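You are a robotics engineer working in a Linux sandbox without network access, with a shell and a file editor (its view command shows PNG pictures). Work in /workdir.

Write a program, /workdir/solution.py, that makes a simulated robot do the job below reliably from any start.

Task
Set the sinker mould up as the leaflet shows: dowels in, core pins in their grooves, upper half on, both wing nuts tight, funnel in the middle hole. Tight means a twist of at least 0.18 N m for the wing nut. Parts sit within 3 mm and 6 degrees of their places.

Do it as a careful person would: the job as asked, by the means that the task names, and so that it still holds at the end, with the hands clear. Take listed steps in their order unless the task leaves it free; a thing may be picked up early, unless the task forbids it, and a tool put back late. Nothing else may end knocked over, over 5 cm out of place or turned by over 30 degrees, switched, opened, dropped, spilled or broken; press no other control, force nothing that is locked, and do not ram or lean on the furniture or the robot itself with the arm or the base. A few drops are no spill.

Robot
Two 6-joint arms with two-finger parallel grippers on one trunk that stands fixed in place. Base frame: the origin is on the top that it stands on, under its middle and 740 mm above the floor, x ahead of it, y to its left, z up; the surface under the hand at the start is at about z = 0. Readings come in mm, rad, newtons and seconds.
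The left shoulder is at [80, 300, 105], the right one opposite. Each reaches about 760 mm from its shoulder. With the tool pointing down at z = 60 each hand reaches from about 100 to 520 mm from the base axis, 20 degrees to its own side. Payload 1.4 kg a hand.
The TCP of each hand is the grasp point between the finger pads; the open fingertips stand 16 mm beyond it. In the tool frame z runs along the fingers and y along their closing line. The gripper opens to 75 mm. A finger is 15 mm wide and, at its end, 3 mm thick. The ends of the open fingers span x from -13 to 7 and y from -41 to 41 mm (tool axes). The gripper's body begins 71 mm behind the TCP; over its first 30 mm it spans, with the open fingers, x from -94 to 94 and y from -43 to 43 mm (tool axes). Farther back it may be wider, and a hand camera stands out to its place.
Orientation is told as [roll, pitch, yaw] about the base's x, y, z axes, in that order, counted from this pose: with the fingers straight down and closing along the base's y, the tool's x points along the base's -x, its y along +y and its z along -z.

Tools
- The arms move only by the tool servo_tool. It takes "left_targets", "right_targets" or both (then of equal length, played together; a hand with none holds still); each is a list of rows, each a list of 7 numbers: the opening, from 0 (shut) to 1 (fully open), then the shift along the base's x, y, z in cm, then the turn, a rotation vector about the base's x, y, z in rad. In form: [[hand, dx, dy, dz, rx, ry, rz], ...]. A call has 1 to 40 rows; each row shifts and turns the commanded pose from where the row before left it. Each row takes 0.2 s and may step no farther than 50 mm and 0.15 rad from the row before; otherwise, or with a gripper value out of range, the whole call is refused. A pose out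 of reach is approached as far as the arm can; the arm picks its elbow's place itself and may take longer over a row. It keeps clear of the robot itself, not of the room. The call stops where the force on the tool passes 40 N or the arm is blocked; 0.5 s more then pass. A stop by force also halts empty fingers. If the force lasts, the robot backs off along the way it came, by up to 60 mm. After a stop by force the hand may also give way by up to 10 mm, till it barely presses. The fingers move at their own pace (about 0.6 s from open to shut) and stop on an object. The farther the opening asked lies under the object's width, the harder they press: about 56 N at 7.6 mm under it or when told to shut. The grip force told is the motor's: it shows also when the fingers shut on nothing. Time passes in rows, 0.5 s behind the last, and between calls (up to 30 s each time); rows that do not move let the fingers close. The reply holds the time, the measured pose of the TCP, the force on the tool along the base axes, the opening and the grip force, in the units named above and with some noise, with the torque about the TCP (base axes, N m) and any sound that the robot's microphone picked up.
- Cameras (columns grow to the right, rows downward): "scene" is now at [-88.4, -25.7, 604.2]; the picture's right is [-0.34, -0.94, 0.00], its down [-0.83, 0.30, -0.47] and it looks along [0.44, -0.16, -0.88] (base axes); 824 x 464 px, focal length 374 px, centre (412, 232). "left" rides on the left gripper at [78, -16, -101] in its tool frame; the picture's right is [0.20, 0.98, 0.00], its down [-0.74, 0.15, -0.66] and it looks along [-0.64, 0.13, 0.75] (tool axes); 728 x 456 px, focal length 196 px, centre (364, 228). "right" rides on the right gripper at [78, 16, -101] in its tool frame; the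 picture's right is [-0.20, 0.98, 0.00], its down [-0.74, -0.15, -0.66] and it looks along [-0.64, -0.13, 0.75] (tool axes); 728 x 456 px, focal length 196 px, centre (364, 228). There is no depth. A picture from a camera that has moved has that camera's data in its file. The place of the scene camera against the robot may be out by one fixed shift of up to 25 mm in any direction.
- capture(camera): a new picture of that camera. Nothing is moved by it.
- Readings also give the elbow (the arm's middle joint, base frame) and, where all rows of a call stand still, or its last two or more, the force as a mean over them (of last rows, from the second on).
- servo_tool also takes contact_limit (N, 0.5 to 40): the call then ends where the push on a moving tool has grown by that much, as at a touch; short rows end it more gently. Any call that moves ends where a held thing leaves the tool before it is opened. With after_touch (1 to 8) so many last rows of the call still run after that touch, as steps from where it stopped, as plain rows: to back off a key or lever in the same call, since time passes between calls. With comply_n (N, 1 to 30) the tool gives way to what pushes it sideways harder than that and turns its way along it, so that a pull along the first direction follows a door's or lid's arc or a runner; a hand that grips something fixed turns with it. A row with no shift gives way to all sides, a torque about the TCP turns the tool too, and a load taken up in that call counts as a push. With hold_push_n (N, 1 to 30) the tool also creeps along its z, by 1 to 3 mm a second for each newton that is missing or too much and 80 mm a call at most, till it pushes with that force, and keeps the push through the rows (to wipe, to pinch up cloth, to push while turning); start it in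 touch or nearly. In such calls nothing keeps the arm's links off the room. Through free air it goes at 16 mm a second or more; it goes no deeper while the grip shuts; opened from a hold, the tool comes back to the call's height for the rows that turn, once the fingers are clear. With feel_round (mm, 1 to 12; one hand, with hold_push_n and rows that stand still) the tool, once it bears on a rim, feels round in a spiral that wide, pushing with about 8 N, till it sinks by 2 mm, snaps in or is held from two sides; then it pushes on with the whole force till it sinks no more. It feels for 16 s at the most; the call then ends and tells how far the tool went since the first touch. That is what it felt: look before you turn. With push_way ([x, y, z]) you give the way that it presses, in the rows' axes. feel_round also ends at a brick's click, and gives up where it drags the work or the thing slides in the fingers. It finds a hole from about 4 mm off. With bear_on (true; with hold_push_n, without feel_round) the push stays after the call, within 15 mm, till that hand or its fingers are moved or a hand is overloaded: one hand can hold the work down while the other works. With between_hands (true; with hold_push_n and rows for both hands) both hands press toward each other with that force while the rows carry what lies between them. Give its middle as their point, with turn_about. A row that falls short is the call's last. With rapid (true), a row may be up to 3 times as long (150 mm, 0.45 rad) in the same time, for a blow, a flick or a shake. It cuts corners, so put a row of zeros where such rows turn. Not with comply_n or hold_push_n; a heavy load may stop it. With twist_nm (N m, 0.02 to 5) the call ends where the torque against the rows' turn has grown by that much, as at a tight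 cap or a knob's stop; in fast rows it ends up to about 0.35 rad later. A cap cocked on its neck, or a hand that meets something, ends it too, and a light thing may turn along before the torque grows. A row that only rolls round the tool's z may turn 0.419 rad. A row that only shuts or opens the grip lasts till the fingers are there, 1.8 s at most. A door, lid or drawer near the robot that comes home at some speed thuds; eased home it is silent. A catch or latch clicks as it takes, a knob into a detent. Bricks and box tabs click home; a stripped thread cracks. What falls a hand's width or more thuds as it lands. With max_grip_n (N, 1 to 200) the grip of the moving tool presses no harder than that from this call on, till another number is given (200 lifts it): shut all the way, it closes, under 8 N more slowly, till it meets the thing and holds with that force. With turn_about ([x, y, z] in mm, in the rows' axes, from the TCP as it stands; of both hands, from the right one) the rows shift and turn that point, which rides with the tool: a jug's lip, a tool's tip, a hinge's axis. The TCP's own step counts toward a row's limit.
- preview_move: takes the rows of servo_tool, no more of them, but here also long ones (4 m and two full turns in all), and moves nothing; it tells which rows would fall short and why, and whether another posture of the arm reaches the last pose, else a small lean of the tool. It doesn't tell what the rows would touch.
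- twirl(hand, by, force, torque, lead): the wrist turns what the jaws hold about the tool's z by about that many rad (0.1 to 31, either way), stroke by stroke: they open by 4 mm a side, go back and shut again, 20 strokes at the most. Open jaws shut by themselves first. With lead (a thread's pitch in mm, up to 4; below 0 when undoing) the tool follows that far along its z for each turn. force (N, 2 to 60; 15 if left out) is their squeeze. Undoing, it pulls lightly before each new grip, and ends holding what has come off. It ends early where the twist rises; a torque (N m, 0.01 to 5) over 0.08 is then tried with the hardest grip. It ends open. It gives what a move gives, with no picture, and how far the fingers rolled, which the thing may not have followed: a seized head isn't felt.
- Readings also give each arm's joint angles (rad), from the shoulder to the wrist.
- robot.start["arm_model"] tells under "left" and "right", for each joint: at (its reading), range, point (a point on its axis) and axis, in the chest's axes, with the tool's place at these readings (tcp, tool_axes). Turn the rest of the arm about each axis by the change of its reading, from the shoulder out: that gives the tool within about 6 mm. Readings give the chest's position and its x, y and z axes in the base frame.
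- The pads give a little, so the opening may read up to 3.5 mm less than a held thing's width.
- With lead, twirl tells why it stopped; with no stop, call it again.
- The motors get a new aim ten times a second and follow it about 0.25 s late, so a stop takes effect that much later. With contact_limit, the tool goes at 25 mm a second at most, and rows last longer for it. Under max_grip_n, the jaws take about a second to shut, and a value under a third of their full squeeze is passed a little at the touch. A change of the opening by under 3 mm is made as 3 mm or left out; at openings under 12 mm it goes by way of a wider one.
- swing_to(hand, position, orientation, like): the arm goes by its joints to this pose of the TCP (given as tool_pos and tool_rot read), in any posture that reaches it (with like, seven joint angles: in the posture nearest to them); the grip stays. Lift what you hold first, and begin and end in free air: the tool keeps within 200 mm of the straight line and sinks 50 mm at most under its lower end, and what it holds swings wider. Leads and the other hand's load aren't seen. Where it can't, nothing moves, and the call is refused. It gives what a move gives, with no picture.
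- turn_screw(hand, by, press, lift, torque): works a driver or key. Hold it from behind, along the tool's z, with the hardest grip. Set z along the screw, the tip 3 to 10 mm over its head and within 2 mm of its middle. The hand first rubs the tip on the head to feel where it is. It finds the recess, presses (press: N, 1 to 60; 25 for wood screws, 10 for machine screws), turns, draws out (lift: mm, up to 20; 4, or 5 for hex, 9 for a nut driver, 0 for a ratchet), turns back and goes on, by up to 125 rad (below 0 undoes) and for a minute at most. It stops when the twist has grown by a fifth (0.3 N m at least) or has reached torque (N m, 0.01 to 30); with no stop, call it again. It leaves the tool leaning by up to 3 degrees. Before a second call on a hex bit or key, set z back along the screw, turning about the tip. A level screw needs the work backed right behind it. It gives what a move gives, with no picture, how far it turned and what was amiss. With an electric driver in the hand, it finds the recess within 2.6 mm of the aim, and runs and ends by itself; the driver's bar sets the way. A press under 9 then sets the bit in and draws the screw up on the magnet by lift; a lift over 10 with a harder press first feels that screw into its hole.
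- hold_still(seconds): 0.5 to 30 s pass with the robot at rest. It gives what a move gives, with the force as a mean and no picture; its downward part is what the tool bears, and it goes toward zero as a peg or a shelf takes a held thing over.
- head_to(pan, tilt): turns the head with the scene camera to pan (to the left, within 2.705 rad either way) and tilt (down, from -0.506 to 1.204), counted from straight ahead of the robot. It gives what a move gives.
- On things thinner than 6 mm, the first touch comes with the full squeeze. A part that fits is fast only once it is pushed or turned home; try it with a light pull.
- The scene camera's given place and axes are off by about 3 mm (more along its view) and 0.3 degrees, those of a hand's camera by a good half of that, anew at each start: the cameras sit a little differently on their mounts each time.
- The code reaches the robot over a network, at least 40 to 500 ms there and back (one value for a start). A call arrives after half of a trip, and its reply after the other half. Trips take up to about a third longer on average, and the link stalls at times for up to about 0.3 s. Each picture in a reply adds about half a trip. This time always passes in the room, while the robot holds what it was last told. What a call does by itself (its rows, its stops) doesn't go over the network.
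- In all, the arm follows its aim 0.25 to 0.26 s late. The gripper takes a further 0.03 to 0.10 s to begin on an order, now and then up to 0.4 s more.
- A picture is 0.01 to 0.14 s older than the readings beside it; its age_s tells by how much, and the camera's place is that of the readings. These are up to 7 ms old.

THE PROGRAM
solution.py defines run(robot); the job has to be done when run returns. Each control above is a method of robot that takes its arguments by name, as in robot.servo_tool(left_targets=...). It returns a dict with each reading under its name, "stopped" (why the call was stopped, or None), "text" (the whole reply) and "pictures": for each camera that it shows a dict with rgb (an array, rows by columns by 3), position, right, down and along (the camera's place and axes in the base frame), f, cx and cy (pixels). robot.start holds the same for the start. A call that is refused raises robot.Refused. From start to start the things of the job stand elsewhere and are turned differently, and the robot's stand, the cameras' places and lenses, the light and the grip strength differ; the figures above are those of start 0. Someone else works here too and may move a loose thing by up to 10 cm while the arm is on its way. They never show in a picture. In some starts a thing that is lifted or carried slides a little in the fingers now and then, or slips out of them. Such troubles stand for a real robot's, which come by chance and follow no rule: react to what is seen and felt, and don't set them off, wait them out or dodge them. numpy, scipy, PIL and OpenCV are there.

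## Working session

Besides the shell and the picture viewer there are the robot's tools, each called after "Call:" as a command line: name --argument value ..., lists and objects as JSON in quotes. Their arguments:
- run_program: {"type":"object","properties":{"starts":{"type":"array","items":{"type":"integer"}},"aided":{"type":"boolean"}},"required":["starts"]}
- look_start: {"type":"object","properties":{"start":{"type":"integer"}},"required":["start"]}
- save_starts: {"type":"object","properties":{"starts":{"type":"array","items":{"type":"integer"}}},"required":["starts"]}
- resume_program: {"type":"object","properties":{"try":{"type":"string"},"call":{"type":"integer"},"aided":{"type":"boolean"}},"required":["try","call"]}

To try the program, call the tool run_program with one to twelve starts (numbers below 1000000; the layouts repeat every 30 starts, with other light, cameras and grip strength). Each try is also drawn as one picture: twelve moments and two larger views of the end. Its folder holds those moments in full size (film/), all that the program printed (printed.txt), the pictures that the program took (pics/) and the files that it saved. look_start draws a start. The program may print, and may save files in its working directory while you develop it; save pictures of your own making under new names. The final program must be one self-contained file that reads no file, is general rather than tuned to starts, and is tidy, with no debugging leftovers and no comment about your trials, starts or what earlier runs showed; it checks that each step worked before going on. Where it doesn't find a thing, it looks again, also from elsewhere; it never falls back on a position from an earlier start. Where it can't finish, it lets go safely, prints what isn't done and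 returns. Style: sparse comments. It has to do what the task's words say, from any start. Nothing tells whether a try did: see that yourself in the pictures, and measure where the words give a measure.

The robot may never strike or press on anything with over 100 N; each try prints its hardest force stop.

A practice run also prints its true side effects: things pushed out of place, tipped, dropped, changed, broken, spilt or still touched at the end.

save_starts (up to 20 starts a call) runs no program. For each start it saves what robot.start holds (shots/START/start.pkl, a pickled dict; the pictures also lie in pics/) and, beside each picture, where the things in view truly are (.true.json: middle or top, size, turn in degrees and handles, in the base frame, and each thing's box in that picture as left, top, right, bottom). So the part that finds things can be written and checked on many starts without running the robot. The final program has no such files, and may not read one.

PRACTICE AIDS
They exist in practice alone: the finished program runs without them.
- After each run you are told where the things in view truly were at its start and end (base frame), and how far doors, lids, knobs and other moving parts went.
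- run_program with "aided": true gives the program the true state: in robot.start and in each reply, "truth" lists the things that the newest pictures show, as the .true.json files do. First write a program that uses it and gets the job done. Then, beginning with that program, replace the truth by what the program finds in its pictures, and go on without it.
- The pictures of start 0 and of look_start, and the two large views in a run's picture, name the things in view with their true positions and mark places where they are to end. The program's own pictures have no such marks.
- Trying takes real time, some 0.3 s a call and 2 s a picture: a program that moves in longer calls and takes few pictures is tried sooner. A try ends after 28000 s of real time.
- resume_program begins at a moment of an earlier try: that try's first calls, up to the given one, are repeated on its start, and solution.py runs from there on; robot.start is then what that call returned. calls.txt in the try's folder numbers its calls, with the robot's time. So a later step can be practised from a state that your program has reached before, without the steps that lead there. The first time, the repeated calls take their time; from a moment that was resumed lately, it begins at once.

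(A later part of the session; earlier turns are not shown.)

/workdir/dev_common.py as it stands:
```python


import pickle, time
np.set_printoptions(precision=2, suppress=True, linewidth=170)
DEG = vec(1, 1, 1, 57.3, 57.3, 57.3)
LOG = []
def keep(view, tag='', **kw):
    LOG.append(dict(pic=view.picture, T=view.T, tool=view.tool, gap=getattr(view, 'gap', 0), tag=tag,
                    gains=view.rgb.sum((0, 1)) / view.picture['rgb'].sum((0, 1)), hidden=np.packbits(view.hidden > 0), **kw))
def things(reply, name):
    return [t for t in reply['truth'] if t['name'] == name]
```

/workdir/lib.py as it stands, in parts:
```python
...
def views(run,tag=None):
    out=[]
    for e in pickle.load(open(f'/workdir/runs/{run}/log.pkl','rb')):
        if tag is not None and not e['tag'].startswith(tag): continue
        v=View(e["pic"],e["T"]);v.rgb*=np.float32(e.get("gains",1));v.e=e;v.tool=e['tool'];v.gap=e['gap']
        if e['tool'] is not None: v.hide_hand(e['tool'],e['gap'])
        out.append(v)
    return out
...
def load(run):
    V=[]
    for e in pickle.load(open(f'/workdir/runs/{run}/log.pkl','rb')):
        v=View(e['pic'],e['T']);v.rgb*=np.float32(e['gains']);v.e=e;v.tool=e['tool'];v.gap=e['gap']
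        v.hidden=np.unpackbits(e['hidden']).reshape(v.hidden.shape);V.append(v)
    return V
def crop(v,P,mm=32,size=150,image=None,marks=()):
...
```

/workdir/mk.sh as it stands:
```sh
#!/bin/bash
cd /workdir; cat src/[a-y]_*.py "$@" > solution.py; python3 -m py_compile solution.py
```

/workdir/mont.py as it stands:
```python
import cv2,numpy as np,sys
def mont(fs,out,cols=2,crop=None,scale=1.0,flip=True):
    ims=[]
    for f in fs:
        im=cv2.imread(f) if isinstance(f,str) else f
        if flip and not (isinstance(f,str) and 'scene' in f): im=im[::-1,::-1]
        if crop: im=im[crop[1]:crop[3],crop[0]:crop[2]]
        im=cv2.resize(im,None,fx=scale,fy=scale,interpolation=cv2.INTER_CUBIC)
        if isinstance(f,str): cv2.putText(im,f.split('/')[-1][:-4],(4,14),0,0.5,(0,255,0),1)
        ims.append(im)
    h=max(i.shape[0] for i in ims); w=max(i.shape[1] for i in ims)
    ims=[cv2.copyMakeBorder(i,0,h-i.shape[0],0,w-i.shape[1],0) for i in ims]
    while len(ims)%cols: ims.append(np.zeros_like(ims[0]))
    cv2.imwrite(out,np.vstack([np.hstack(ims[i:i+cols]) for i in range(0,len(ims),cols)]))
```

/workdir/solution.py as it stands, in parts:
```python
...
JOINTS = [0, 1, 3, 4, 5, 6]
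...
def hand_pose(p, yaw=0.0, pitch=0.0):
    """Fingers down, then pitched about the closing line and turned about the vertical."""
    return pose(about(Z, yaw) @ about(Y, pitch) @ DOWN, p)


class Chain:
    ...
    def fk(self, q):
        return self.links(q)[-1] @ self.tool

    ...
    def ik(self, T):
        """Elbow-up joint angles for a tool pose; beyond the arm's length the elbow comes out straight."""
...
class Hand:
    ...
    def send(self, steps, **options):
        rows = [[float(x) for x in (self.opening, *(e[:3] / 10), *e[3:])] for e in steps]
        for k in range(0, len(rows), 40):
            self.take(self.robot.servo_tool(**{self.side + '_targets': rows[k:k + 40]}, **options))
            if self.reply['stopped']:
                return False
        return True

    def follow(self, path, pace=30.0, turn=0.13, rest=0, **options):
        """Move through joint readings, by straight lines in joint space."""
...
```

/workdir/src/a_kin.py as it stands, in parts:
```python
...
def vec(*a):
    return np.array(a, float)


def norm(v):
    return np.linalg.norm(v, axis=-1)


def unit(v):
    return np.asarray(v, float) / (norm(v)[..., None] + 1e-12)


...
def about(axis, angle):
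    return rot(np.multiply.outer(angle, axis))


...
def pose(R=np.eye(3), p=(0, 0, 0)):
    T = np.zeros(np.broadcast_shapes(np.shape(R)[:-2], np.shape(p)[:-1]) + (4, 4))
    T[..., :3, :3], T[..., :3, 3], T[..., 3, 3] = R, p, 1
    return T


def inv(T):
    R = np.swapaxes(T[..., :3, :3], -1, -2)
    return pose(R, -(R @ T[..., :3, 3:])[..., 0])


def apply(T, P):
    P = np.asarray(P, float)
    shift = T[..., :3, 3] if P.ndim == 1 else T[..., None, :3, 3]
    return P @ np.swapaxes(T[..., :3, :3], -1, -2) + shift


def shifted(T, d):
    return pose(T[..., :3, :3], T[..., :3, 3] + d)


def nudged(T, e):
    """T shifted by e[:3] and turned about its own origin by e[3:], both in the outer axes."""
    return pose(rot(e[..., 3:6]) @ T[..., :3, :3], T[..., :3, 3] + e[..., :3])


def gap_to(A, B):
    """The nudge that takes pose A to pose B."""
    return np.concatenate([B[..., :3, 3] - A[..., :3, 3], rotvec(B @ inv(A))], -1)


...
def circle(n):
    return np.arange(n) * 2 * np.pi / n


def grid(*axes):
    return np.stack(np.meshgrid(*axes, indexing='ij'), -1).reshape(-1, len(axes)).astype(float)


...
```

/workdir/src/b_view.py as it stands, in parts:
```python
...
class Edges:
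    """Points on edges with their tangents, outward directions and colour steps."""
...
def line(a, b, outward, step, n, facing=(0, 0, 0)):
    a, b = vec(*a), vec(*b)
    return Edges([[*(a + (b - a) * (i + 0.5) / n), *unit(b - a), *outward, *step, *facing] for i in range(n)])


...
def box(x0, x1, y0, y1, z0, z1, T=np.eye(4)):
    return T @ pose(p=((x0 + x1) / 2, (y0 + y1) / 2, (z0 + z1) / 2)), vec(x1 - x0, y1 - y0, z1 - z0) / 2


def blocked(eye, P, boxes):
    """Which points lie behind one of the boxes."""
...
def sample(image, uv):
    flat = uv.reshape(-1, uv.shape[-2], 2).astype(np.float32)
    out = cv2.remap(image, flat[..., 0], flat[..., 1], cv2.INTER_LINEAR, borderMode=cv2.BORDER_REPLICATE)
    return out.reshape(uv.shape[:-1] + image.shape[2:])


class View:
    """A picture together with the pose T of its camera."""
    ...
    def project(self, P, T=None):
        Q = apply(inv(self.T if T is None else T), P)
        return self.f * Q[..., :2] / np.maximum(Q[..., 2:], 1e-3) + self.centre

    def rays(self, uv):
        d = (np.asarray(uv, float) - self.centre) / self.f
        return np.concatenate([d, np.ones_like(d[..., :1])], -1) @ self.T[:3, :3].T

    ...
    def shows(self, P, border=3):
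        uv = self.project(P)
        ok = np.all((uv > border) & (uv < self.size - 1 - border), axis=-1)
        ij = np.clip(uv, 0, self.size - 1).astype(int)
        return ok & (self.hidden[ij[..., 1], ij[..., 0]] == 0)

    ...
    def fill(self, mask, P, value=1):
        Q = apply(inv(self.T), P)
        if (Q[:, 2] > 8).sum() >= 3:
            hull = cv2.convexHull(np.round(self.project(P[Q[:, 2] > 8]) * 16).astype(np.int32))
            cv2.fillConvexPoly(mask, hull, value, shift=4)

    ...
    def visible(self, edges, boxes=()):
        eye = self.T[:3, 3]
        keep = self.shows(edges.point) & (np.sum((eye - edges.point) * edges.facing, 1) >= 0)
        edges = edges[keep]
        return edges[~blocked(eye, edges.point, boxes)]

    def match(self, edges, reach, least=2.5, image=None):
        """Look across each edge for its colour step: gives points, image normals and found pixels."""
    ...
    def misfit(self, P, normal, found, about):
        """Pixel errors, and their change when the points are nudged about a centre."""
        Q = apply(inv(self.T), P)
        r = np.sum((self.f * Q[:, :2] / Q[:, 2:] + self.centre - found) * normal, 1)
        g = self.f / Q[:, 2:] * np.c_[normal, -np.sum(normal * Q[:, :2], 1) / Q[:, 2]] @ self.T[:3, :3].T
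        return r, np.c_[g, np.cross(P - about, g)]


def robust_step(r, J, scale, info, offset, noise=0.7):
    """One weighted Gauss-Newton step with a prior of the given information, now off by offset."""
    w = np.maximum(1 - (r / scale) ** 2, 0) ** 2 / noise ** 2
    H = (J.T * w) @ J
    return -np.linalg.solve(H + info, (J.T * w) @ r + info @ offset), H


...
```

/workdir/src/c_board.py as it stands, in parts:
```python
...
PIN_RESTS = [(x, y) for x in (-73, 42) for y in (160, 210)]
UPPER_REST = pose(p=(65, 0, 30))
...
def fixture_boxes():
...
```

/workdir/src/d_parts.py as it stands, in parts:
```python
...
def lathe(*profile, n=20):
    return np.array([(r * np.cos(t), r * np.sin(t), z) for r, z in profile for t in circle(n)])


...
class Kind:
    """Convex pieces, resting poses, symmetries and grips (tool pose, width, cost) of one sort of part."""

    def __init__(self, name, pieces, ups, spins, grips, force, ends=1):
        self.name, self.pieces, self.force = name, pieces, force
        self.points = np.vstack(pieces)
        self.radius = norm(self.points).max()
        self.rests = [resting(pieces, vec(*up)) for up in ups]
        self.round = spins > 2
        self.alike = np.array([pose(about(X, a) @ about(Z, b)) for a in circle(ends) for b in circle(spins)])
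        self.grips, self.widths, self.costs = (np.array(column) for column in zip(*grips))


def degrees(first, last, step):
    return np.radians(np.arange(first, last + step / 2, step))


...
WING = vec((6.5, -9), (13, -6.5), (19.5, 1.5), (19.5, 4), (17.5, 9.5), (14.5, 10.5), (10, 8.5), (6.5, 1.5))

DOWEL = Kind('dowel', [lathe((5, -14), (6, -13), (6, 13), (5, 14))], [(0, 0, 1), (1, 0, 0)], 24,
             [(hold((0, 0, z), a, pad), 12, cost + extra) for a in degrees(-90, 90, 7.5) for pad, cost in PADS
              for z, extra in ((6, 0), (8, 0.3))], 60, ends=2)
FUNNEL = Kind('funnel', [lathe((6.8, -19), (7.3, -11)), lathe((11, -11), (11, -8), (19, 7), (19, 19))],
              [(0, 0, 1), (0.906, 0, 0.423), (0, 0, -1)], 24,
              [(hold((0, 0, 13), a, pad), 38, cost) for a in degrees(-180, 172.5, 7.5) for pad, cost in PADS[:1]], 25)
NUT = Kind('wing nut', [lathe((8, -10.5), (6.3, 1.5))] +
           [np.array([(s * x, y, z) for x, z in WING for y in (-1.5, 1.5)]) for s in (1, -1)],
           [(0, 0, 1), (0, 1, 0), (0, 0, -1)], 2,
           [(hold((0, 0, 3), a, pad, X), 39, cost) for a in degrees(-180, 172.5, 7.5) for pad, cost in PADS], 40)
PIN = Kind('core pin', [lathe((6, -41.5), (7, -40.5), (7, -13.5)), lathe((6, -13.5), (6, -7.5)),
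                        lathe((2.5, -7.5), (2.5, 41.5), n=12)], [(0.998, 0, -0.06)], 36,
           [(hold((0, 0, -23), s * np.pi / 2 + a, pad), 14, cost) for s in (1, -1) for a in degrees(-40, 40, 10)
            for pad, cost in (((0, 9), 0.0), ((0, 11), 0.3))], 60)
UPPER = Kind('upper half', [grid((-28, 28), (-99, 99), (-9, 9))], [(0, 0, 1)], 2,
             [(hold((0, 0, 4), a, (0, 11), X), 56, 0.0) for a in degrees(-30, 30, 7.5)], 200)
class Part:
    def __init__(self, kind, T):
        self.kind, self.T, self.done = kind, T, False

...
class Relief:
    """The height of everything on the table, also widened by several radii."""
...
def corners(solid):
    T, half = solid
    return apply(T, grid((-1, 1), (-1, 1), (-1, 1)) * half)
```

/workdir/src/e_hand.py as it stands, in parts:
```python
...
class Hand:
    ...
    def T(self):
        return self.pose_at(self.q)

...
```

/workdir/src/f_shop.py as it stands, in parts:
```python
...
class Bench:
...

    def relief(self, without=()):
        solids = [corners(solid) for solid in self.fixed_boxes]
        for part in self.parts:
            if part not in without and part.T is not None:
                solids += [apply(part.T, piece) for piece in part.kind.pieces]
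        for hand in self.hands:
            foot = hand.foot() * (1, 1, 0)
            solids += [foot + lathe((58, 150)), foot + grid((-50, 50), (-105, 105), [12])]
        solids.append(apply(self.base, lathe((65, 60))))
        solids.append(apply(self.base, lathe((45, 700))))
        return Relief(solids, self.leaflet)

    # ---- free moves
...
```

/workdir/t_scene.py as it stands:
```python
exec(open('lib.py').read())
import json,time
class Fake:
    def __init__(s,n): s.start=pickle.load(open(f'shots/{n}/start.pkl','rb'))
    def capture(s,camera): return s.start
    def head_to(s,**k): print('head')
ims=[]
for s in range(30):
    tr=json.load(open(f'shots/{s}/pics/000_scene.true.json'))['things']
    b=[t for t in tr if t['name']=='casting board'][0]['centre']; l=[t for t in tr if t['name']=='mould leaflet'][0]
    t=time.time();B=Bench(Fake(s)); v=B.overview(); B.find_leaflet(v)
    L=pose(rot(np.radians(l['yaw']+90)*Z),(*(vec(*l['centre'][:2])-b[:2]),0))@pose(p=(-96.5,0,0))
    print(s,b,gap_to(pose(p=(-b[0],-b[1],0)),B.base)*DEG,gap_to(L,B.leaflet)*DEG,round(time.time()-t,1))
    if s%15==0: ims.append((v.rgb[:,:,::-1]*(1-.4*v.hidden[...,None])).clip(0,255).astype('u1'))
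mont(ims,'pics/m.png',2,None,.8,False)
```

View /workdir/pics/m.png

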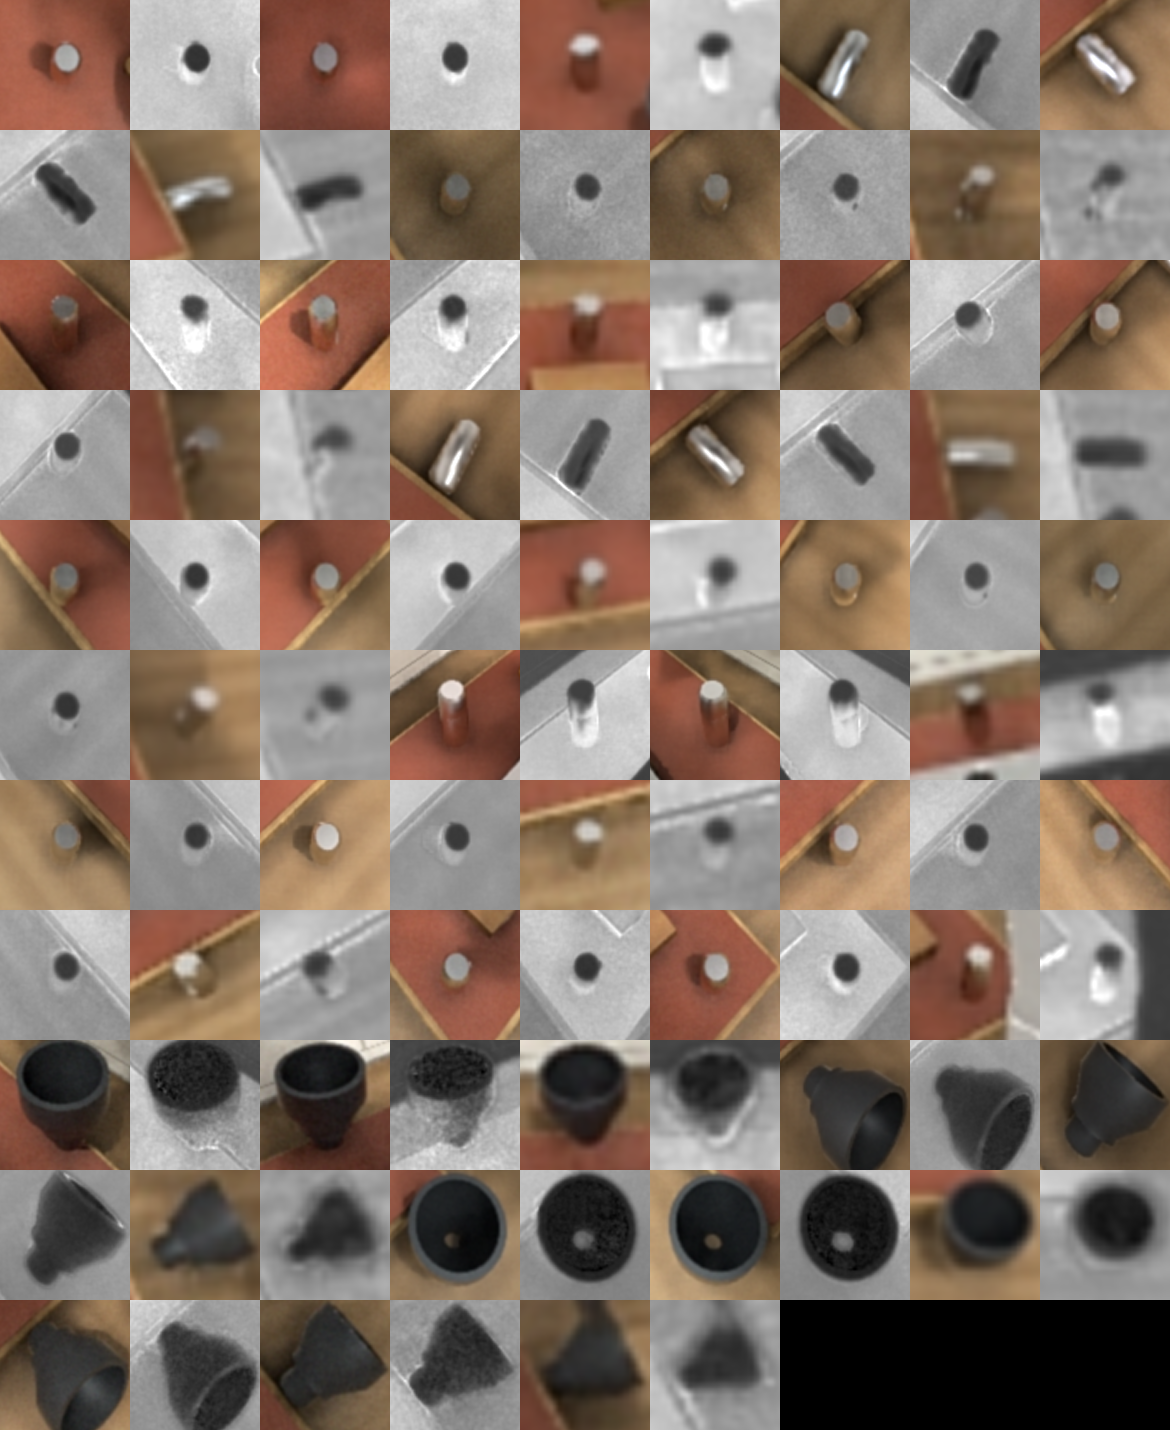

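```bash
cd /workdir && cat > t_c2.py <<'E'
exec(open('lib.py').read())
pts={'block':[(60,-170,26),(90,-200,26),(-85,-190,24)],'blockside':[(50,-185,20),(-105,-190,19)],'rim':[(-150,-100,7),(-150,-200,7)],'table':[(-180,-50,0),(-20,-350,0)],'mat':[(10,-60,14),(10,-130,14)],'plate':[(-105,-90,30),(-105,90,30)],'upper':[(65,30,39),(65,-30,39)],'mould':[(-45,0,52),(-75,33,52)],'handle':[(-100,160,35),(15,160,35)]}
out={k:[] for k in pts}
for s in (0,3,9,12,13,15,17,19,21,22,25,28):
    for v in load(f'010_start{s}'):
        for k,P in pts.items():
            P=vec(*P);P=P[v.shows(P)&~blocked(v.T[:3,3],P,fixture_boxes())]
            if len(P): out[k]+=list(sample(v.rgb,v.project(P))+6)
for k,c in out.items():
    c=np.array(c);p=lambda x:np.percentile(x,[2,50,98])
    print(k,len(c),'warm',p(np.log(c[:,0]/c[:,2])),'yellow',p(np.log(c[:,1]/c[:,2])),'level',p(c.mean(1)))
E
python3 t_c2.py
```

```text
block 408 warm [0.53 0.68 0.76] yellow [0.3  0.41 0.44] level [ 75.97 113.77 141.51]
blockside 202 warm [-0.06  0.88  1.06] yellow [-0.04  0.49  0.59] level [ 31.88  61.34 107.56]
rim 112 warm [0.5  0.62 0.75] yellow [0.31 0.39 0.48] level [ 69.78 103.04 137.74]
table 189 warm [0.47 0.53 0.58] yellow [0.29 0.32 0.35] level [ 78.4  129.52 162.45]
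mat 237 warm [0.63 0.76 0.83] yellow [0.18 0.23 0.26] level [ 59.79  93.59 109.71]
plate 163 warm [-0.09 -0.05  0.02] yellow [-0.06 -0.02  0.01] level [ 47.87  68.49 102.84]
upper 230 warm [-0.    0.05  0.1 ] yellow [0.   0.03 0.06] level [125.01 154.14 174.98]
mould 181 warm [0.   0.05 0.11] yellow [0.   0.03 0.06] level [119.11 147.5  210.21]
handle 166 warm [-1.12 -0.89 -0.04] yellow [-0.59 -0.54 -0.17] level [ 95.7  113.71 130.75]
```

```bash
cd /workdir && cat > src/e_find.py <<'E'


# ---------------------------------------------------------------- seeing the loose parts

def ramp(x, zero, one):
    return np.clip((x - zero) / (one - zero), 0, 1)


def likeness(view, kind):
    """How much each pixel has the kind's colour, from 0 to 1."""
    if kind not in view.maps:
        r, g, b = np.moveaxis(view.rgb + 6, -1, 0)
        warm, level = np.log(r / b), (r + g + b) / 3
        if kind is NUT:
            like = ramp(np.log(g / b), 0.5, 0.8)
            like = np.maximum(like, ramp(g, 190, 215) * cv2.dilate(like, np.ones((5, 5), np.uint8)))
        elif kind is PIN:
            like = ramp(warm, 0.1, -0.6)
        elif kind is FUNNEL:
            like = np.maximum(ramp(warm, 0.5, 0.2) * ramp(level, 125, 95), ramp(r, 60, 40))
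        else:
            like = ramp(warm, 0.48, 0.16) * ramp(level, 35, 55)
        view.maps[kind] = like.astype(np.float32)
    return view.maps[kind]


def coloured(kind, T):
    """The pieces of a part that show its colour. A dowel's lower sides only mirror what is round it."""
    if kind is DOWEL:
        if abs(T[2, 2]) > 0.7:
            return [apply(T, lathe((5.3, 14 * np.sign(T[2, 2]))))]
        return [apply(T, lathe((4.5, -13.7), (4.5, 13.7))) + 2 * Z]
    return [apply(T, piece) for piece in kind.pieces[:1 if kind is PIN else None]]


def outline(view, pieces):
    """The edges of the silhouette of convex pieces."""
    rows, hulls = [], []
    for P in pieces:
        uv = view.project(P)
        corner = cv2.convexHull(uv.astype(np.float32), returnPoints=False)[:, 0]
        a, b = P[corner], P[np.roll(corner, -1)]
        ends = np.cumsum(norm(b - a))
        s = np.arange(0.5, ends[-1], max(1.3, ends[-1] / 120))
        k = np.searchsorted(ends, s)
        tangent = unit(b - a)[k]
        point = b[k] - (ends[k] - s)[:, None] * tangent
        outward = unit(np.cross(tangent, point - view.T[:3, 3]))
        outward *= np.sign(np.sum(outward * (point - P.mean(0)), 1))[:, None]
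        rows.append(np.c_[point, tangent, outward, np.zeros((len(s), 6))])
        hulls.append((uv[corner], unit(uv[np.roll(corner, -1)] - uv[corner])[:, ::-1] * (1, -1)))
    for i, own in enumerate(rows):
        uv = view.project(own[:, :3] + 0.8 * own[:, 6:9])
        covered = [np.all(np.sum((uv[:, None] - a) * n, -1) < 0, 1) for j, (a, n) in enumerate(hulls) if j != i]
        rows[i] = own[~np.any(covered, 0)] if covered else own
    return Edges(np.vstack(rows))


def masked(view, kind, solids, centre=None):
    """A copy of the view that leaves out what has the kind's colour too, or stands in front of the centre."""
    copy = View.__new__(View)
    copy.__dict__.update(view.__dict__, hidden=np.zeros_like(view.hidden))
    probes = None if centre is None else centre + kind.radius * 0.5 * vec(X, -X, Y, -Y, 0 * Z)
    for points, colour, solid in solids:
        if colour in kind.mistaken or (solid and probes is not None and blocked(view.T[:3, 3], probes, [solid]).any()):
            view.fill(copy.hidden, points)
    copy.hidden = cv2.dilate(copy.hidden, np.ones((4, 4), np.uint8)) | view.hidden
    return copy


def overlap(view, kind, pieces):
    """Pixels of the right colour in the silhouette, all that tell in it, and stray ones just round it."""
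    uvs = [view.project(P) for P in pieces]
    pad = int(5 * view.f / max(apply(inv(view.T), pieces[0][0])[2], 40)) + 2
    low = np.clip(np.vstack(uvs).min(0) - pad, 0, view.size).astype(int)
    high = np.clip(np.vstack(uvs).max(0) + pad + 1, 0, view.size).astype(int)
    if np.any(high <= low):
        return np.zeros(3), np.zeros(2)
    window = np.s_[low[1]:high[1], low[0]:high[0]]
    tells = view.hidden[window] == 0
    inside = np.zeros(tells.shape, np.uint8)
    for uv in uvs:
        cv2.fillConvexPoly(inside, cv2.convexHull(np.round((uv - low) * 16).astype(np.int32)), 1, shift=4)
    near = cv2.dilate(inside, np.ones((2 * pad + 1, 2 * pad + 1), np.uint8))
    like, inside = likeness(view, kind)[window] * near * tells, (inside * tells).astype(np.float32)
    hit, a, b = np.sum(like * inside), cv2.moments(inside), cv2.moments(like)
    pull = vec(b['m10'], b['m01']) / max(b['m00'], 1) - vec(a['m10'], a['m01']) / max(a['m00'], 1)
    return vec(hit, a['m00'], b['m00'] - hit), pull * (min(a['m00'], b['m00']) > 4)


def agreement(views, kind, T):
    """How well a part at T explains the views, from 0 to 1."""
    pieces = coloured(kind, T)
    hit, area, stray = np.sum([overlap(view, kind, pieces)[0] for view in views], 0)
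    return hit / (area + stray + 8)


def centred(views, kind, T, rise):
    """T shifted so that the silhouettes sit on the coloured patches; rise is how free its height is."""
    pieces, rows, wanted = coloured(kind, T), [np.diag([0.05, 0.05, 1 / rise])], [np.zeros(3)]
    for view in views:
        (_, area, _), pull = overlap(view, kind, pieces)
        if pull.any():
            middle = pieces[0].mean(0)
            rows.append((view.project(middle + np.eye(3)) - view.project(middle)).T)
            wanted.append(pull)
    return shifted(T, np.linalg.lstsq(np.vstack(rows), np.concatenate(wanted), rcond=None)[0])


def fit(views, kind, T, sigma, axes=np.eye(3), reaches=(4, 2.5, 1.5), match=None):
    """Refine a pose by edges. sigma says how far it may go in shift and turn, along the given axes."""
    start, both = T, np.kron(np.eye(2), axes)
    info = both @ np.diag(np.array(sigma, float) ** -2) @ both.T
    for reach in reaches:
        found = [match(view, T, reach) if match else
                 view.match(view.visible(outline(view, coloured(kind, T))), reach, 0.2, likeness(view, kind))
                 for view in views]
        anchor = inv(T)
        for scale in (2.0, 1.2, 0.8):
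            parts = [view.misfit(apply(T @ anchor, P), n, uv, T[:3, 3]) for view, (P, n, uv) in zip(views, found)]
            r, J = (np.concatenate(column) for column in zip(*parts))
            T = nudged(T, robust_step(r, J, max(scale * reach, 1.8), info, gap_to(start, T), 1.5)[0])
    return T


RESTING, FREE = (20, 20, 0.15, 0.003, 0.003, 1), (20, 20, 10, 1, 1, 1)


def grounded(kind, T, relief):
    """T raised or lowered till the part touches what is under it."""
    P = apply(T, kind.points * (0.9, 0.9, 1))
    return shifted(T, Z * np.max(relief.height(P) - apply(T, kind.points)[:, 2]))


def locate(views, kind, spot, relief):
    """The best pose for a part near the spot, and its agreement with the views."""
    levels = np.unique(relief.height(spot + lathe((0, 0), (0.6 * kind.radius, 0), n=8)).round())
    tries = [(shifted(pose(about(Z, yaw)) @ rest, (*spot[:2], level)), RESTING) for level in levels[:3]
             for rest in kind.rests for yaw in circle(1 if kind.round and abs(rest[2, 2]) > 0.99 else 18)]
    if kind is NUT:
        tries += [(pose(about(Z, a) @ about(X, b) @ about(Z, c), (*spot[:2], levels[0] + 10)), FREE)
                  for a, b, c in grid(circle(12), degrees(30, 150, 30), degrees(-30, 30, 30))]
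    ranked = []
    for T, sigma in tries:
        T = centred(views, kind, T, sigma[2] / 10)
        ranked.append((agreement(views, kind, T) + 0.05 * (sigma is RESTING), T, sigma))
    best = (0, None)
    for _, T, sigma in sorted(ranked, key=lambda row: -row[0])[:6]:
        T = fit(views, kind, centred(views, kind, T, sigma[2] / 10), sigma)
        if kind is not DOWEL and len(views) > 1:
            T = fit(views, kind, T, FREE, reaches=(3, 2, 1.5))
        sunk = abs(grounded(kind, T, relief)[2, 3] - T[2, 3])
        best = max(best, (agreement(views, kind, T) - 0.03 * max(sunk - 2, 0), T), key=lambda row: row[0])
    return best


def hot_spots(views, kind, relief, cells, count=6):
    """Places where several views show a patch of the kind's colour and size."""
    sizes = {DOWEL: ((28, 5), (8, 7)), NUT: ((9, 10),), FUNNEL: ((18, 15), (32, 15)), PIN: ((8, 8),), UPPER: ((18, 30),)}
    ground, best = relief.height(cells), np.zeros(len(cells))
    for height, radius in sizes[kind]:
        P, total, weight = cells + np.outer(ground + height, Z), 0, 0
        for view in views:
            like, scale = likeness(view, kind) * (view.hidden == 0), view.f / norm(P - view.T[:3, 3])
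            uv, size = view.project(P).reshape(-1, 100, 2), radius * np.percentile(scale, 97)
            inner, outer = (sample(cv2.GaussianBlur(like, (0, 0), k * size), uv).ravel() for k in (0.5, 2))
            w = view.shows(P) * scale ** 2
            total, weight = total + w * (inner - outer), weight + w
        best = np.maximum(best, total / (weight + 0.2))
    spots = []
    while len(spots) < count and best.max() > 0.12:
        spots.append(cells[best.argmax()])
        best[norm(cells - spots[-1]) < kind.radius] = 0
    return spots
E
python3 - <<'E'
s=open('/workdir/src/d_parts.py').read()
s=s.replace("def __init__(self, name, pieces, ups, spins, grips, force, ends=1):\n        self.name, self.pieces, self.force = name, pieces, force",
"def __init__(self, name, colour, pieces, ups, spins, grips, force, ends=1):\n        self.name, self.colour, self.pieces, self.force = name, colour, pieces, force\n        self.mistaken = ('grey', 'dark', 'blue') if colour in ('grey', 'dark') else (colour,)")
for a,b in (("'dowel', ","'grey', "),("'funnel', ","'dark', "),("'wing nut', ","'brass', "),("'core pin', ","'blue', "),("'upper half', ","'grey', ")): s=s.replace("Kind("+a,"Kind("+a+b)
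s=s.replace("        self.kind, self.T, self.done = kind, T, False","        self.kind, self.T, self.done, self.views = kind, T, False, []")
s=s.replace("lathe((11, -11), (11, -8), (19, 7), (19, 19))","lathe((11, -11), (11, -8), (19, 7), (19, 19), n=32)")
open('/workdir/src/d_parts.py','w').write(s)
s=open('/workdir/src/f_shop.py').read()
s=s.replace('''    def relief(self, without=()):
        solids = [corners(solid) for solid in self.fixed_boxes]
        for part in self.parts:
            if part not in without and part.T is not None:
                solids += [apply(part.T, piece) for piece in part.kind.pieces]
        for hand in self.hands:
            foot = hand.foot() * (1, 1, 0)
            solids += [foot + lathe((58, 150)), foot + grid((-50, 50), (-105, 105), [12])]
        solids.append(apply(self.base, lathe((65, 60))))
        solids.append(apply(self.base, lathe((45, 700))))
        return Relief(solids, self.leaflet)
''','''    def solids(self, without=()):
        """Everything known as convex pieces: its points, its colour and, if it can hide a part, its box."""
        solids = [(corners(solid), 'grey' if 0 < k < 5 or solid[0][2, 3] > 50 else 'wood', solid)
                  for k, solid in enumerate(self.fixed_boxes)]
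        for part in self.parts:
            if part not in without and part.T is not None:
                for k, piece in enumerate(part.kind.pieces):
                    colour = ('blue', 'brass', 'grey')[k] if part.kind is PIN else part.kind.colour
                    solids.append((apply(part.T, piece), colour, box(*np.c_[piece.min(0), piece.max(0)].ravel(), part.T)))
        for hand in self.hands:
            foot = hand.foot() * (1, 1, 0)
            solids += [(foot + lathe((58, 0), (58, 150)), 'dark', None),
                       (foot + grid((-45, 45), (-105, 105), (0, 12)), 'dark', None)]
        return solids + [(apply(self.base, lathe((r, 0), (r, z))), 'dark', None) for r, z in ((65, 60), (45, 400))]

    def relief(self, without=()):
        return Relief([points for points, _, _ in self.solids(without)], self.leaflet)

    def backdrop(self, without=()):
        sheet = [(0.73 * z + x, y, z) for x in (-3, 60) for y in (-215, 215) for z in (0, 255)]
        return self.solids(without) + ([] if self.leaflet is None else [(apply(self.leaflet, sheet), 'grey', None)])

    def detect(self, views, kind, without=()):
        """Poses of parts of this kind that are not yet known, best first, with their agreement and views."""
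        solids, relief, found = self.backdrop(without), self.relief(without), []
        cells = grid(np.arange(-270, 330, 3), np.arange(-600, 600, 3), [0])
        for spot in hot_spots([masked(view, kind, solids) for view in views], kind, relief, cells):
            centre = spot + (relief.height(spot) + 12) * Z
            near = sorted((view for view in views if view.shows(centre)),
                          key=lambda view: norm(view.T[:3, 3] - centre) / view.f)[:3]
            if near and centre[2] < 110:
                score, T = locate([masked(view, kind, solids, centre) for view in near], kind, spot, relief)
                if T is not None:
                    found.append((score, T, near))
        found.sort(key=lambda row: -row[0])
        return [row for k, row in enumerate(found) if all(norm(row[1][:3, 3] - T[:3, 3]) > 11 for _, T, _ in found[:k])]
''')
open('/workdir/src/f_shop.py','w').write(s)
E
mv src/e_hand.py src/f_hand.py; mv src/f_shop.py src/g_bench.py
cat > t_d.py <<'E'
exec(open('t_scene.py').read().split('ims=[]')[0])
import sys
NAMES={FUNNEL:'pouring funnel',NUT:'wing nut',DOWEL:'steel dowel'}
def bench(s,V):
    B=Bench(Fake(s)); B.leaflet=V[0].e['leaflet']
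    B.parts=[Part(UPPER,UPPER_REST)]+[Part(PIN,pose(about(Y,np.pi/2),(x,y,28))) for x,y in PIN_RESTS]
    return B
if __name__=='__main__':
  ims=[]
  for s in map(int,sys.argv[1:]):
    V=load(f'010_start{s}'); B=bench(s,V); S=[v for v in V if v.e['tag'] in('survey','scene')]
    for kind,n in ((FUNNEL,1),(NUT,2),(DOWEL,2)):
        t0=time.time(); F=B.detect(S,kind); tr=[t for t in V[0].e['truth'] if t['name']==NAMES[kind]]
        out=[]
        for k,(sc,T,near) in enumerate(F):
            t=min(tr,key=lambda t:norm(t['centre']-T[:3,3])); d=norm(t['centre']-T[:3,3])
            out.append('%.2f(%.1f,%d/%d)'%(sc,d,np.degrees(np.arccos(T[2,2])),t['tilt']) if d<15 else '%.2f@%d,%d'%(sc,*T[:2,3]))
            if k<n: B.parts.append(Part(kind,T)); ims.append(crop(near[0],T[:3,3],marks=[outline(near[0],coloured(kind,T)).point]))
        print(s,kind.name,' '.join(out),'t%.1f'%(time.time()-t0))
  mont(ims,'pics/m.png',10,None,1,False)
E
python3 t_d.py 0 3 9 12 13 15 17 19 21 22 25 28
```

```text
0 funnel 0.88(3.1,5/0) 0.50@-15,-647 0.46@218,617 0.45@-117,-620 0.33@-45,-106 0.10@65,-181 t1.7
0 wing nut 0.89(0.5,97/90) 0.86(0.5,89/90) 0.52(12.6,89/90) t3.5
0 dowel 0.79(1.0,90/90) 0.78(1.0,0/0) t1.0
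3 funnel 0.90(1.7,4/0) 0.64@-107,-646 0.53@-12,-650 0.10@-94,-207 t1.6
3 wing nut 0.86(1.8,84/81) 0.84(1.2,70/70) t2.4
3 dowel 0.76(0.2,0/0) 0.74(1.1,0/0) 0.57@-128,-626 0.35@-173,-597 t0.8
9 funnel 0.90(0.8,1/0) 0.73@150,34 0.56@-15,-639 0.51@-103,-632 0.36(13.8,56/0) t1.7
9 wing nut 0.81(0.4,81/90) 0.78(1.8,65/72) t3.9
9 dowel 0.73(0.1,0/0) 0.72(1.1,0/0) 0.46@-127,-622 0.10@229,-211 t0.9
12 funnel 0.88@-215,-422 0.81(1.9,0/0) 0.80@-207,-399 0.74@-200,-380 0.60@0,-663 0.58@-199,-358 t1.2
12 wing nut 0.86(1.4,87/90) 0.79(1.0,89/90) t3.9
12 dowel 0.79(0.7,90/90) 0.77(0.1,0/0) 0.30@-198,-354 t0.9
13 funnel 0.89(1.2,2/0) 0.57@-16,-639 0.44@-120,-642 0.06@-90,-153 0.00@54,-66 t1.7
13 wing nut 0.85(1.4,80/80) 0.85(0.8,71/72) t3.2
13 dowel 0.69(0.2,0/0) 0.63(1.1,0/0) 0.31@-184,-596 0.11@258,-315 t1.0
15 funnel 0.86(0.8,2/0) 0.58@4,-648 0.49@52,-611 0.10@64,-180 t1.8
15 wing nut 0.79(1.3,88/90) 0.76(3.6,175/180) t3.7
15 dowel 0.76(1.1,0/0) 0.60(0.4,0/0) t0.8
17 funnel 0.83(1.5,64/65) 0.57@-107,-645 0.49@8,-646 0.15@-78,-214 0.10@67,-183 t1.7
17 wing nut 0.84(2.9,97/90) 0.83(1.3,80/90) t3.0
17 dowel 0.73(0.2,0/0) 0.59(1.1,0/0) 0.48@-126,-625 0.28@-186,-597 0.11@233,-245 t0.9
19 funnel 0.85(0.4,1/0) 0.80(13.5,55/0) 0.52@5,-645 0.47@-116,-605 0.46@-20,-597 0.44@-15,-611 t1.7
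19 wing nut 0.87(0.7,81/80) 0.76(1.1,90/90) 0.55@148,-238 t3.1
19 dowel 0.75(1.0,0/0) 0.68(0.4,0/0) 0.39@54,-606 0.39@-131,-614 t1.0
21 funnel 0.84(2.6,6/0) 0.66@176,-117 0.53@-20,-655 0.47@-110,-631 0.18@45,-88 0.08@-84,-165 t1.8
21 wing nut 0.88(1.1,85/90) 0.78(3.0,93/90) t4.0
21 dowel 0.76(1.1,0/0) 0.37@80,-609 0.36@158,-593 0.35@-272,303 t1.0
22 funnel 0.87(1.6,3/0) 0.80(14.7,82/0) 0.56@-75,-58 0.44@-113,-623 0.07@-78,-166 t1.9
22 wing nut 0.71(1.2,90/90) 0.50(8.1,9/0) t3.4
22 dowel 0.80(1.1,0/0) 0.70(1.0,0/0) 0.61@-126,-115 0.38@-262,596 t0.9
25 funnel 0.86(5.0,8/0) 0.54@-133,-634 0.52@-1,-637 0.07@-87,-203 t1.7
25 wing nut 0.88(1.4,73/71) 0.79(0.8,88/90) 0.45@148,-60 t3.5
25 dowel 0.82(1.1,0/0) 0.77(0.3,0/0) 0.54@-126,-627 0.40@55,-606 0.25@238,205 t0.9
28 funnel 0.87(1.6,69/67) 0.49@-119,-638 t1.8
28 wing nut 0.81(0.6,89/90) 0.78(1.4,90/90) t3.8
28 dowel 0.82(1.0,0/0) 0.73(1.1,0/0) 0.43@-130,-626 0.35@153,-594 0.26@226,-209 t0.9
```

```bash
cd /workdir && cat > t_d2.py <<'E'
exec(open('t_d.py').read().split("if __name__")[0])
ims=[]
for s,kind in [(int(a[1:]),{'n':NUT,'f':FUNNEL,'d':DOWEL}[a[0]]) for a in sys.argv[1:]]:
    V=load(f'010_start{s}'); B=bench(s,V); solids=B.backdrop(); rel=B.relief()
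    for t in [t for t in V[0].e['truth'] if t['name']==NAMES[kind]]:
        c=t['centre']; near=sorted([v for v in V[1:] if v.shows(c)],key=lambda v:norm(v.T[:3,3]-c))[:3]
        M=[masked(v,kind,solids,c) for v in near]
        sc,T=locate(M,kind,c,rel); print(s,kind.name,'%.2f'%sc,T[:3,3]-c,np.degrees(np.arccos(T[2,2])).round(),t['tilt'])
        ims+=[crop(v,c,30,240,marks=[m.visible(outline(v,coloured(kind,T))).point]) for v,m in zip(near,M)]
mont(ims,'pics/m.png',6,None,1,False)
E
python3 t_d2.py n22 n15 n0 f0 f17 f25 f21
```

```text
22 wing nut 0.83 [ 0.25 -0.45 -0.57] 2.0 0
22 wing nut 0.72 [ 1.09 -0.69 -0.92] 93.0 90
15 wing nut 0.86 [ 0.32  0.29 -0.96] 90.0 90
15 wing nut 0.78 [ 1.17 -0.48 -1.15] 177.0 180
0 wing nut 0.87 [ 0.55  0.1  -1.57] 88.0 90
0 wing nut 0.90 [-0.28 -0.01  0.31] 88.0 90
0 funnel 0.94 [ 0.99  0.24 -0.33] 3.0 0
17 funnel 0.88 [ 0.46  0.38 -1.25] 66.0 65
25 funnel 0.91 [0.9  0.19 1.6 ] 4.0 0
21 funnel 0.86 [1.06 0.02 0.  ] 1.0 0
```

View /workdir/pics/m.png

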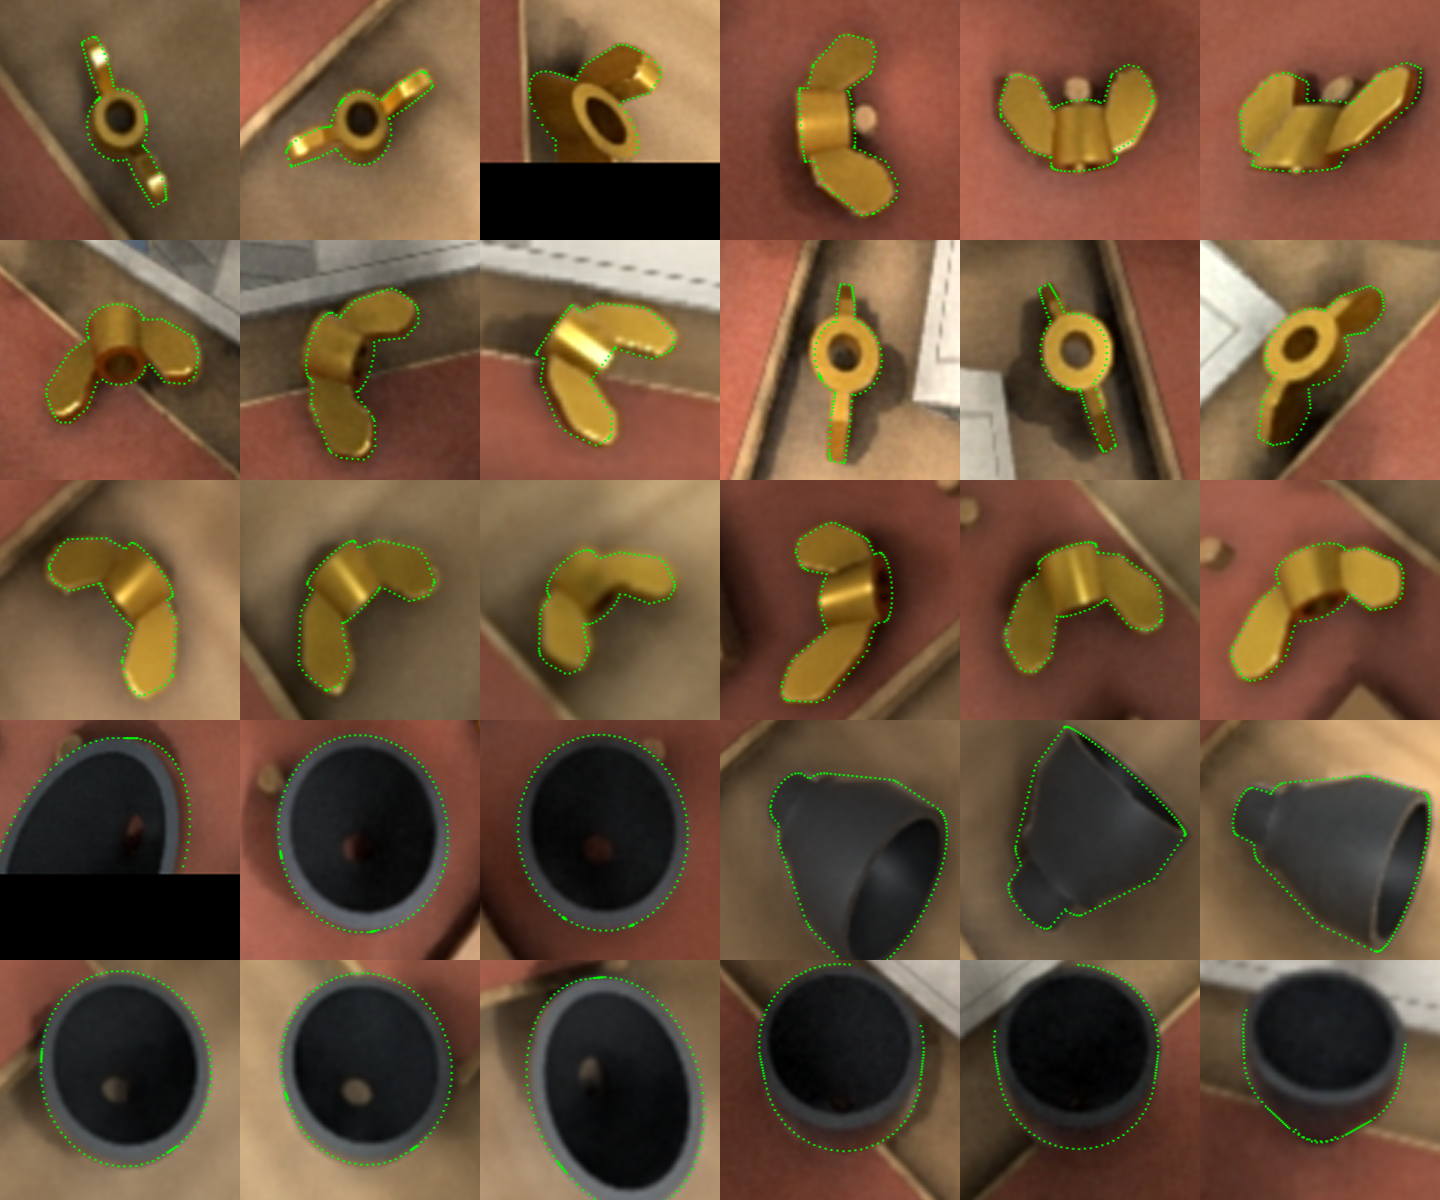

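```bash
cd /workdir && cat > t_sh.py <<'E'
exec(open('t_d.py').read().split("if __name__")[0])
im=np.full((700,1800,3),255,'u1'); K=15
def dot(panel,a,b,col,r=1): cv2.circle(im,(int(panel*600+60+a*K*1.5 ),int(350-b*K)) if 0 else (int(panel*600+60+a*K),int(350-b*K)),r,col,-1)
for p in range(3):
    for a in range(0,31,5): cv2.line(im,(p*600+60+a*K,0),(p*600+60+a*K,700),(220,220,220))
for b in range(-20,21,5): cv2.line(im,(0,350-b*K),(1800,350-b*K),(220,220,220))
err={NUT:[],FUNNEL:[]}
for s in (0,3,9,12,13,15,17,19,22,25,28):
    V=load(f'010_start{s}'); B=bench(s,V); solids=B.backdrop(); rel=B.relief()
    for kind in (NUT,FUNNEL):
      for t in [t for t in V[0].e['truth'] if t['name']==NAMES[kind]]:
        c=t['centre']; near=sorted([v for v in V[1:] if v.shows(c)],key=lambda v:norm(v.T[:3,3]-c))[:4]
        M=[masked(v,kind,solids,c) for v in near]
        sc,T=locate(M,kind,c,rel)
        if kind is FUNNEL and t['tilt']==0: T=fit(M,kind,pose(p=c),RESTING)
        err[kind].append([*(T[:3,3]-c),np.degrees(np.arccos(T[2,2]))-t['tilt'],sc])
        for v in M:
            P,n,uv=v.match(v.visible(outline(v,coloured(kind,T))),3,.2,likeness(v,kind))
            d=apply(inv(v.T),P)[:,2:]; Q=apply(inv(T),v.T[:3,3]+v.rays(uv)*d); P=apply(inv(T),P)
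            look=unit(apply(inv(T),v.T[:3,3]))
            for p,q in zip(P,Q):
                if kind is FUNNEL: dot(2,np.hypot(*q[:2]),q[2],(255,0,0) if t['tilt'] else (0,150,0))
                elif abs(abs(p[1])-1.5)<.01:
                    if abs(look[1])>.85: dot(0,abs(q[0]),q[2],(255,0,0))
                    if abs(look[1])<.25: dot(1,15+abs(q[1]),q[2],(0,150,0))
                else: dot(1,np.hypot(*q[:2]),q[2],(255,0,0))
for x,z in WING: dot(0,x,z,(0,0,255),4)
for q in NUT.pieces[0]: dot(1,np.hypot(*q[:2]),q[2],(0,0,255),4)
for q in FUNNEL.points: dot(2,np.hypot(*q[:2]),q[2],(0,0,255),4)
for k,e in err.items(): print(k.name,np.mean(e,0),np.std(e,0))
cv2.imwrite('pics/m.png',cv2.resize(im,None,fx=.75,fy=.75,interpolation=cv2.INTER_AREA))
E
python3 t_sh.py
```

```text
wing nut [ 0.29 -0.11 -0.58  0.02  0.86] [0.47 0.39 0.55 1.92 0.04]
funnel [0.68 0.14 0.03 0.28 0.87] [0.67 0.25 0.23 0.56 0.03]
```

View /workdir/pics/m.png

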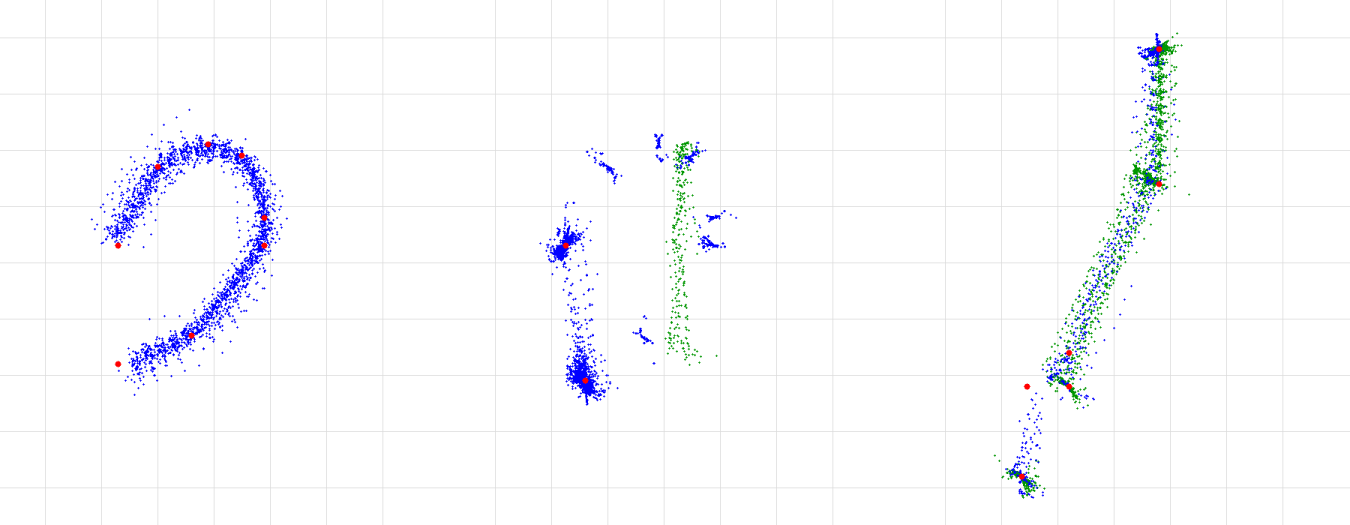

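```bash
cd /workdir && python3 - <<'E'
s=open('/workdir/src/d_parts.py').read()
s=s.replace("lathe((6.8, -19), (7.3, -11)), lathe((11, -11), (11, -8), (19, 7), (19, 19), n=32)","lathe((6.8, -19), (7.9, -11)), lathe((10.2, -11), (18.3, 7.5), (18.8, 19), n=32)")
open('/workdir/src/d_parts.py','w').write(s)
E
cat > dev_exp5.py <<'E'
def run(robot):
    B = Bench(robot); R = B.hands[0]; out = []
    R.follow([R.chain.ik(hand_pose((290, -90, 115), 0.6, -0.25))])
    cmd = R.q.copy()
    def to(q, tag, rest=0):
        nonlocal cmd
        R.send([gap_to(R.chain.fk(cmd), R.chain.fk(q))] + [np.zeros(6)] * rest); cmd = q
        out.append((tag, cmd.copy(), R.q.copy(), R.force, R.reply['t'], np.array(R.reply['right_joint angles'])[JOINTS]))
    for j in range(6):
        d = np.eye(6)[j] * (0.003 if j < 3 else 0.008)
        for s in [1] * 8 + [-1] * 14 + [1] * 10:
            to(cmd + s * d, j)
        to(cmd - 4 * d, -1)
    for k in range(4): to(cmd, 7)
    for k in range(3): to(cmd, 7, 5)
    pickle.dump(out, open('log.pkl', 'wb'))
E
./mk.sh dev_common.py dev_exp5.py
```

```text
(no output)
```

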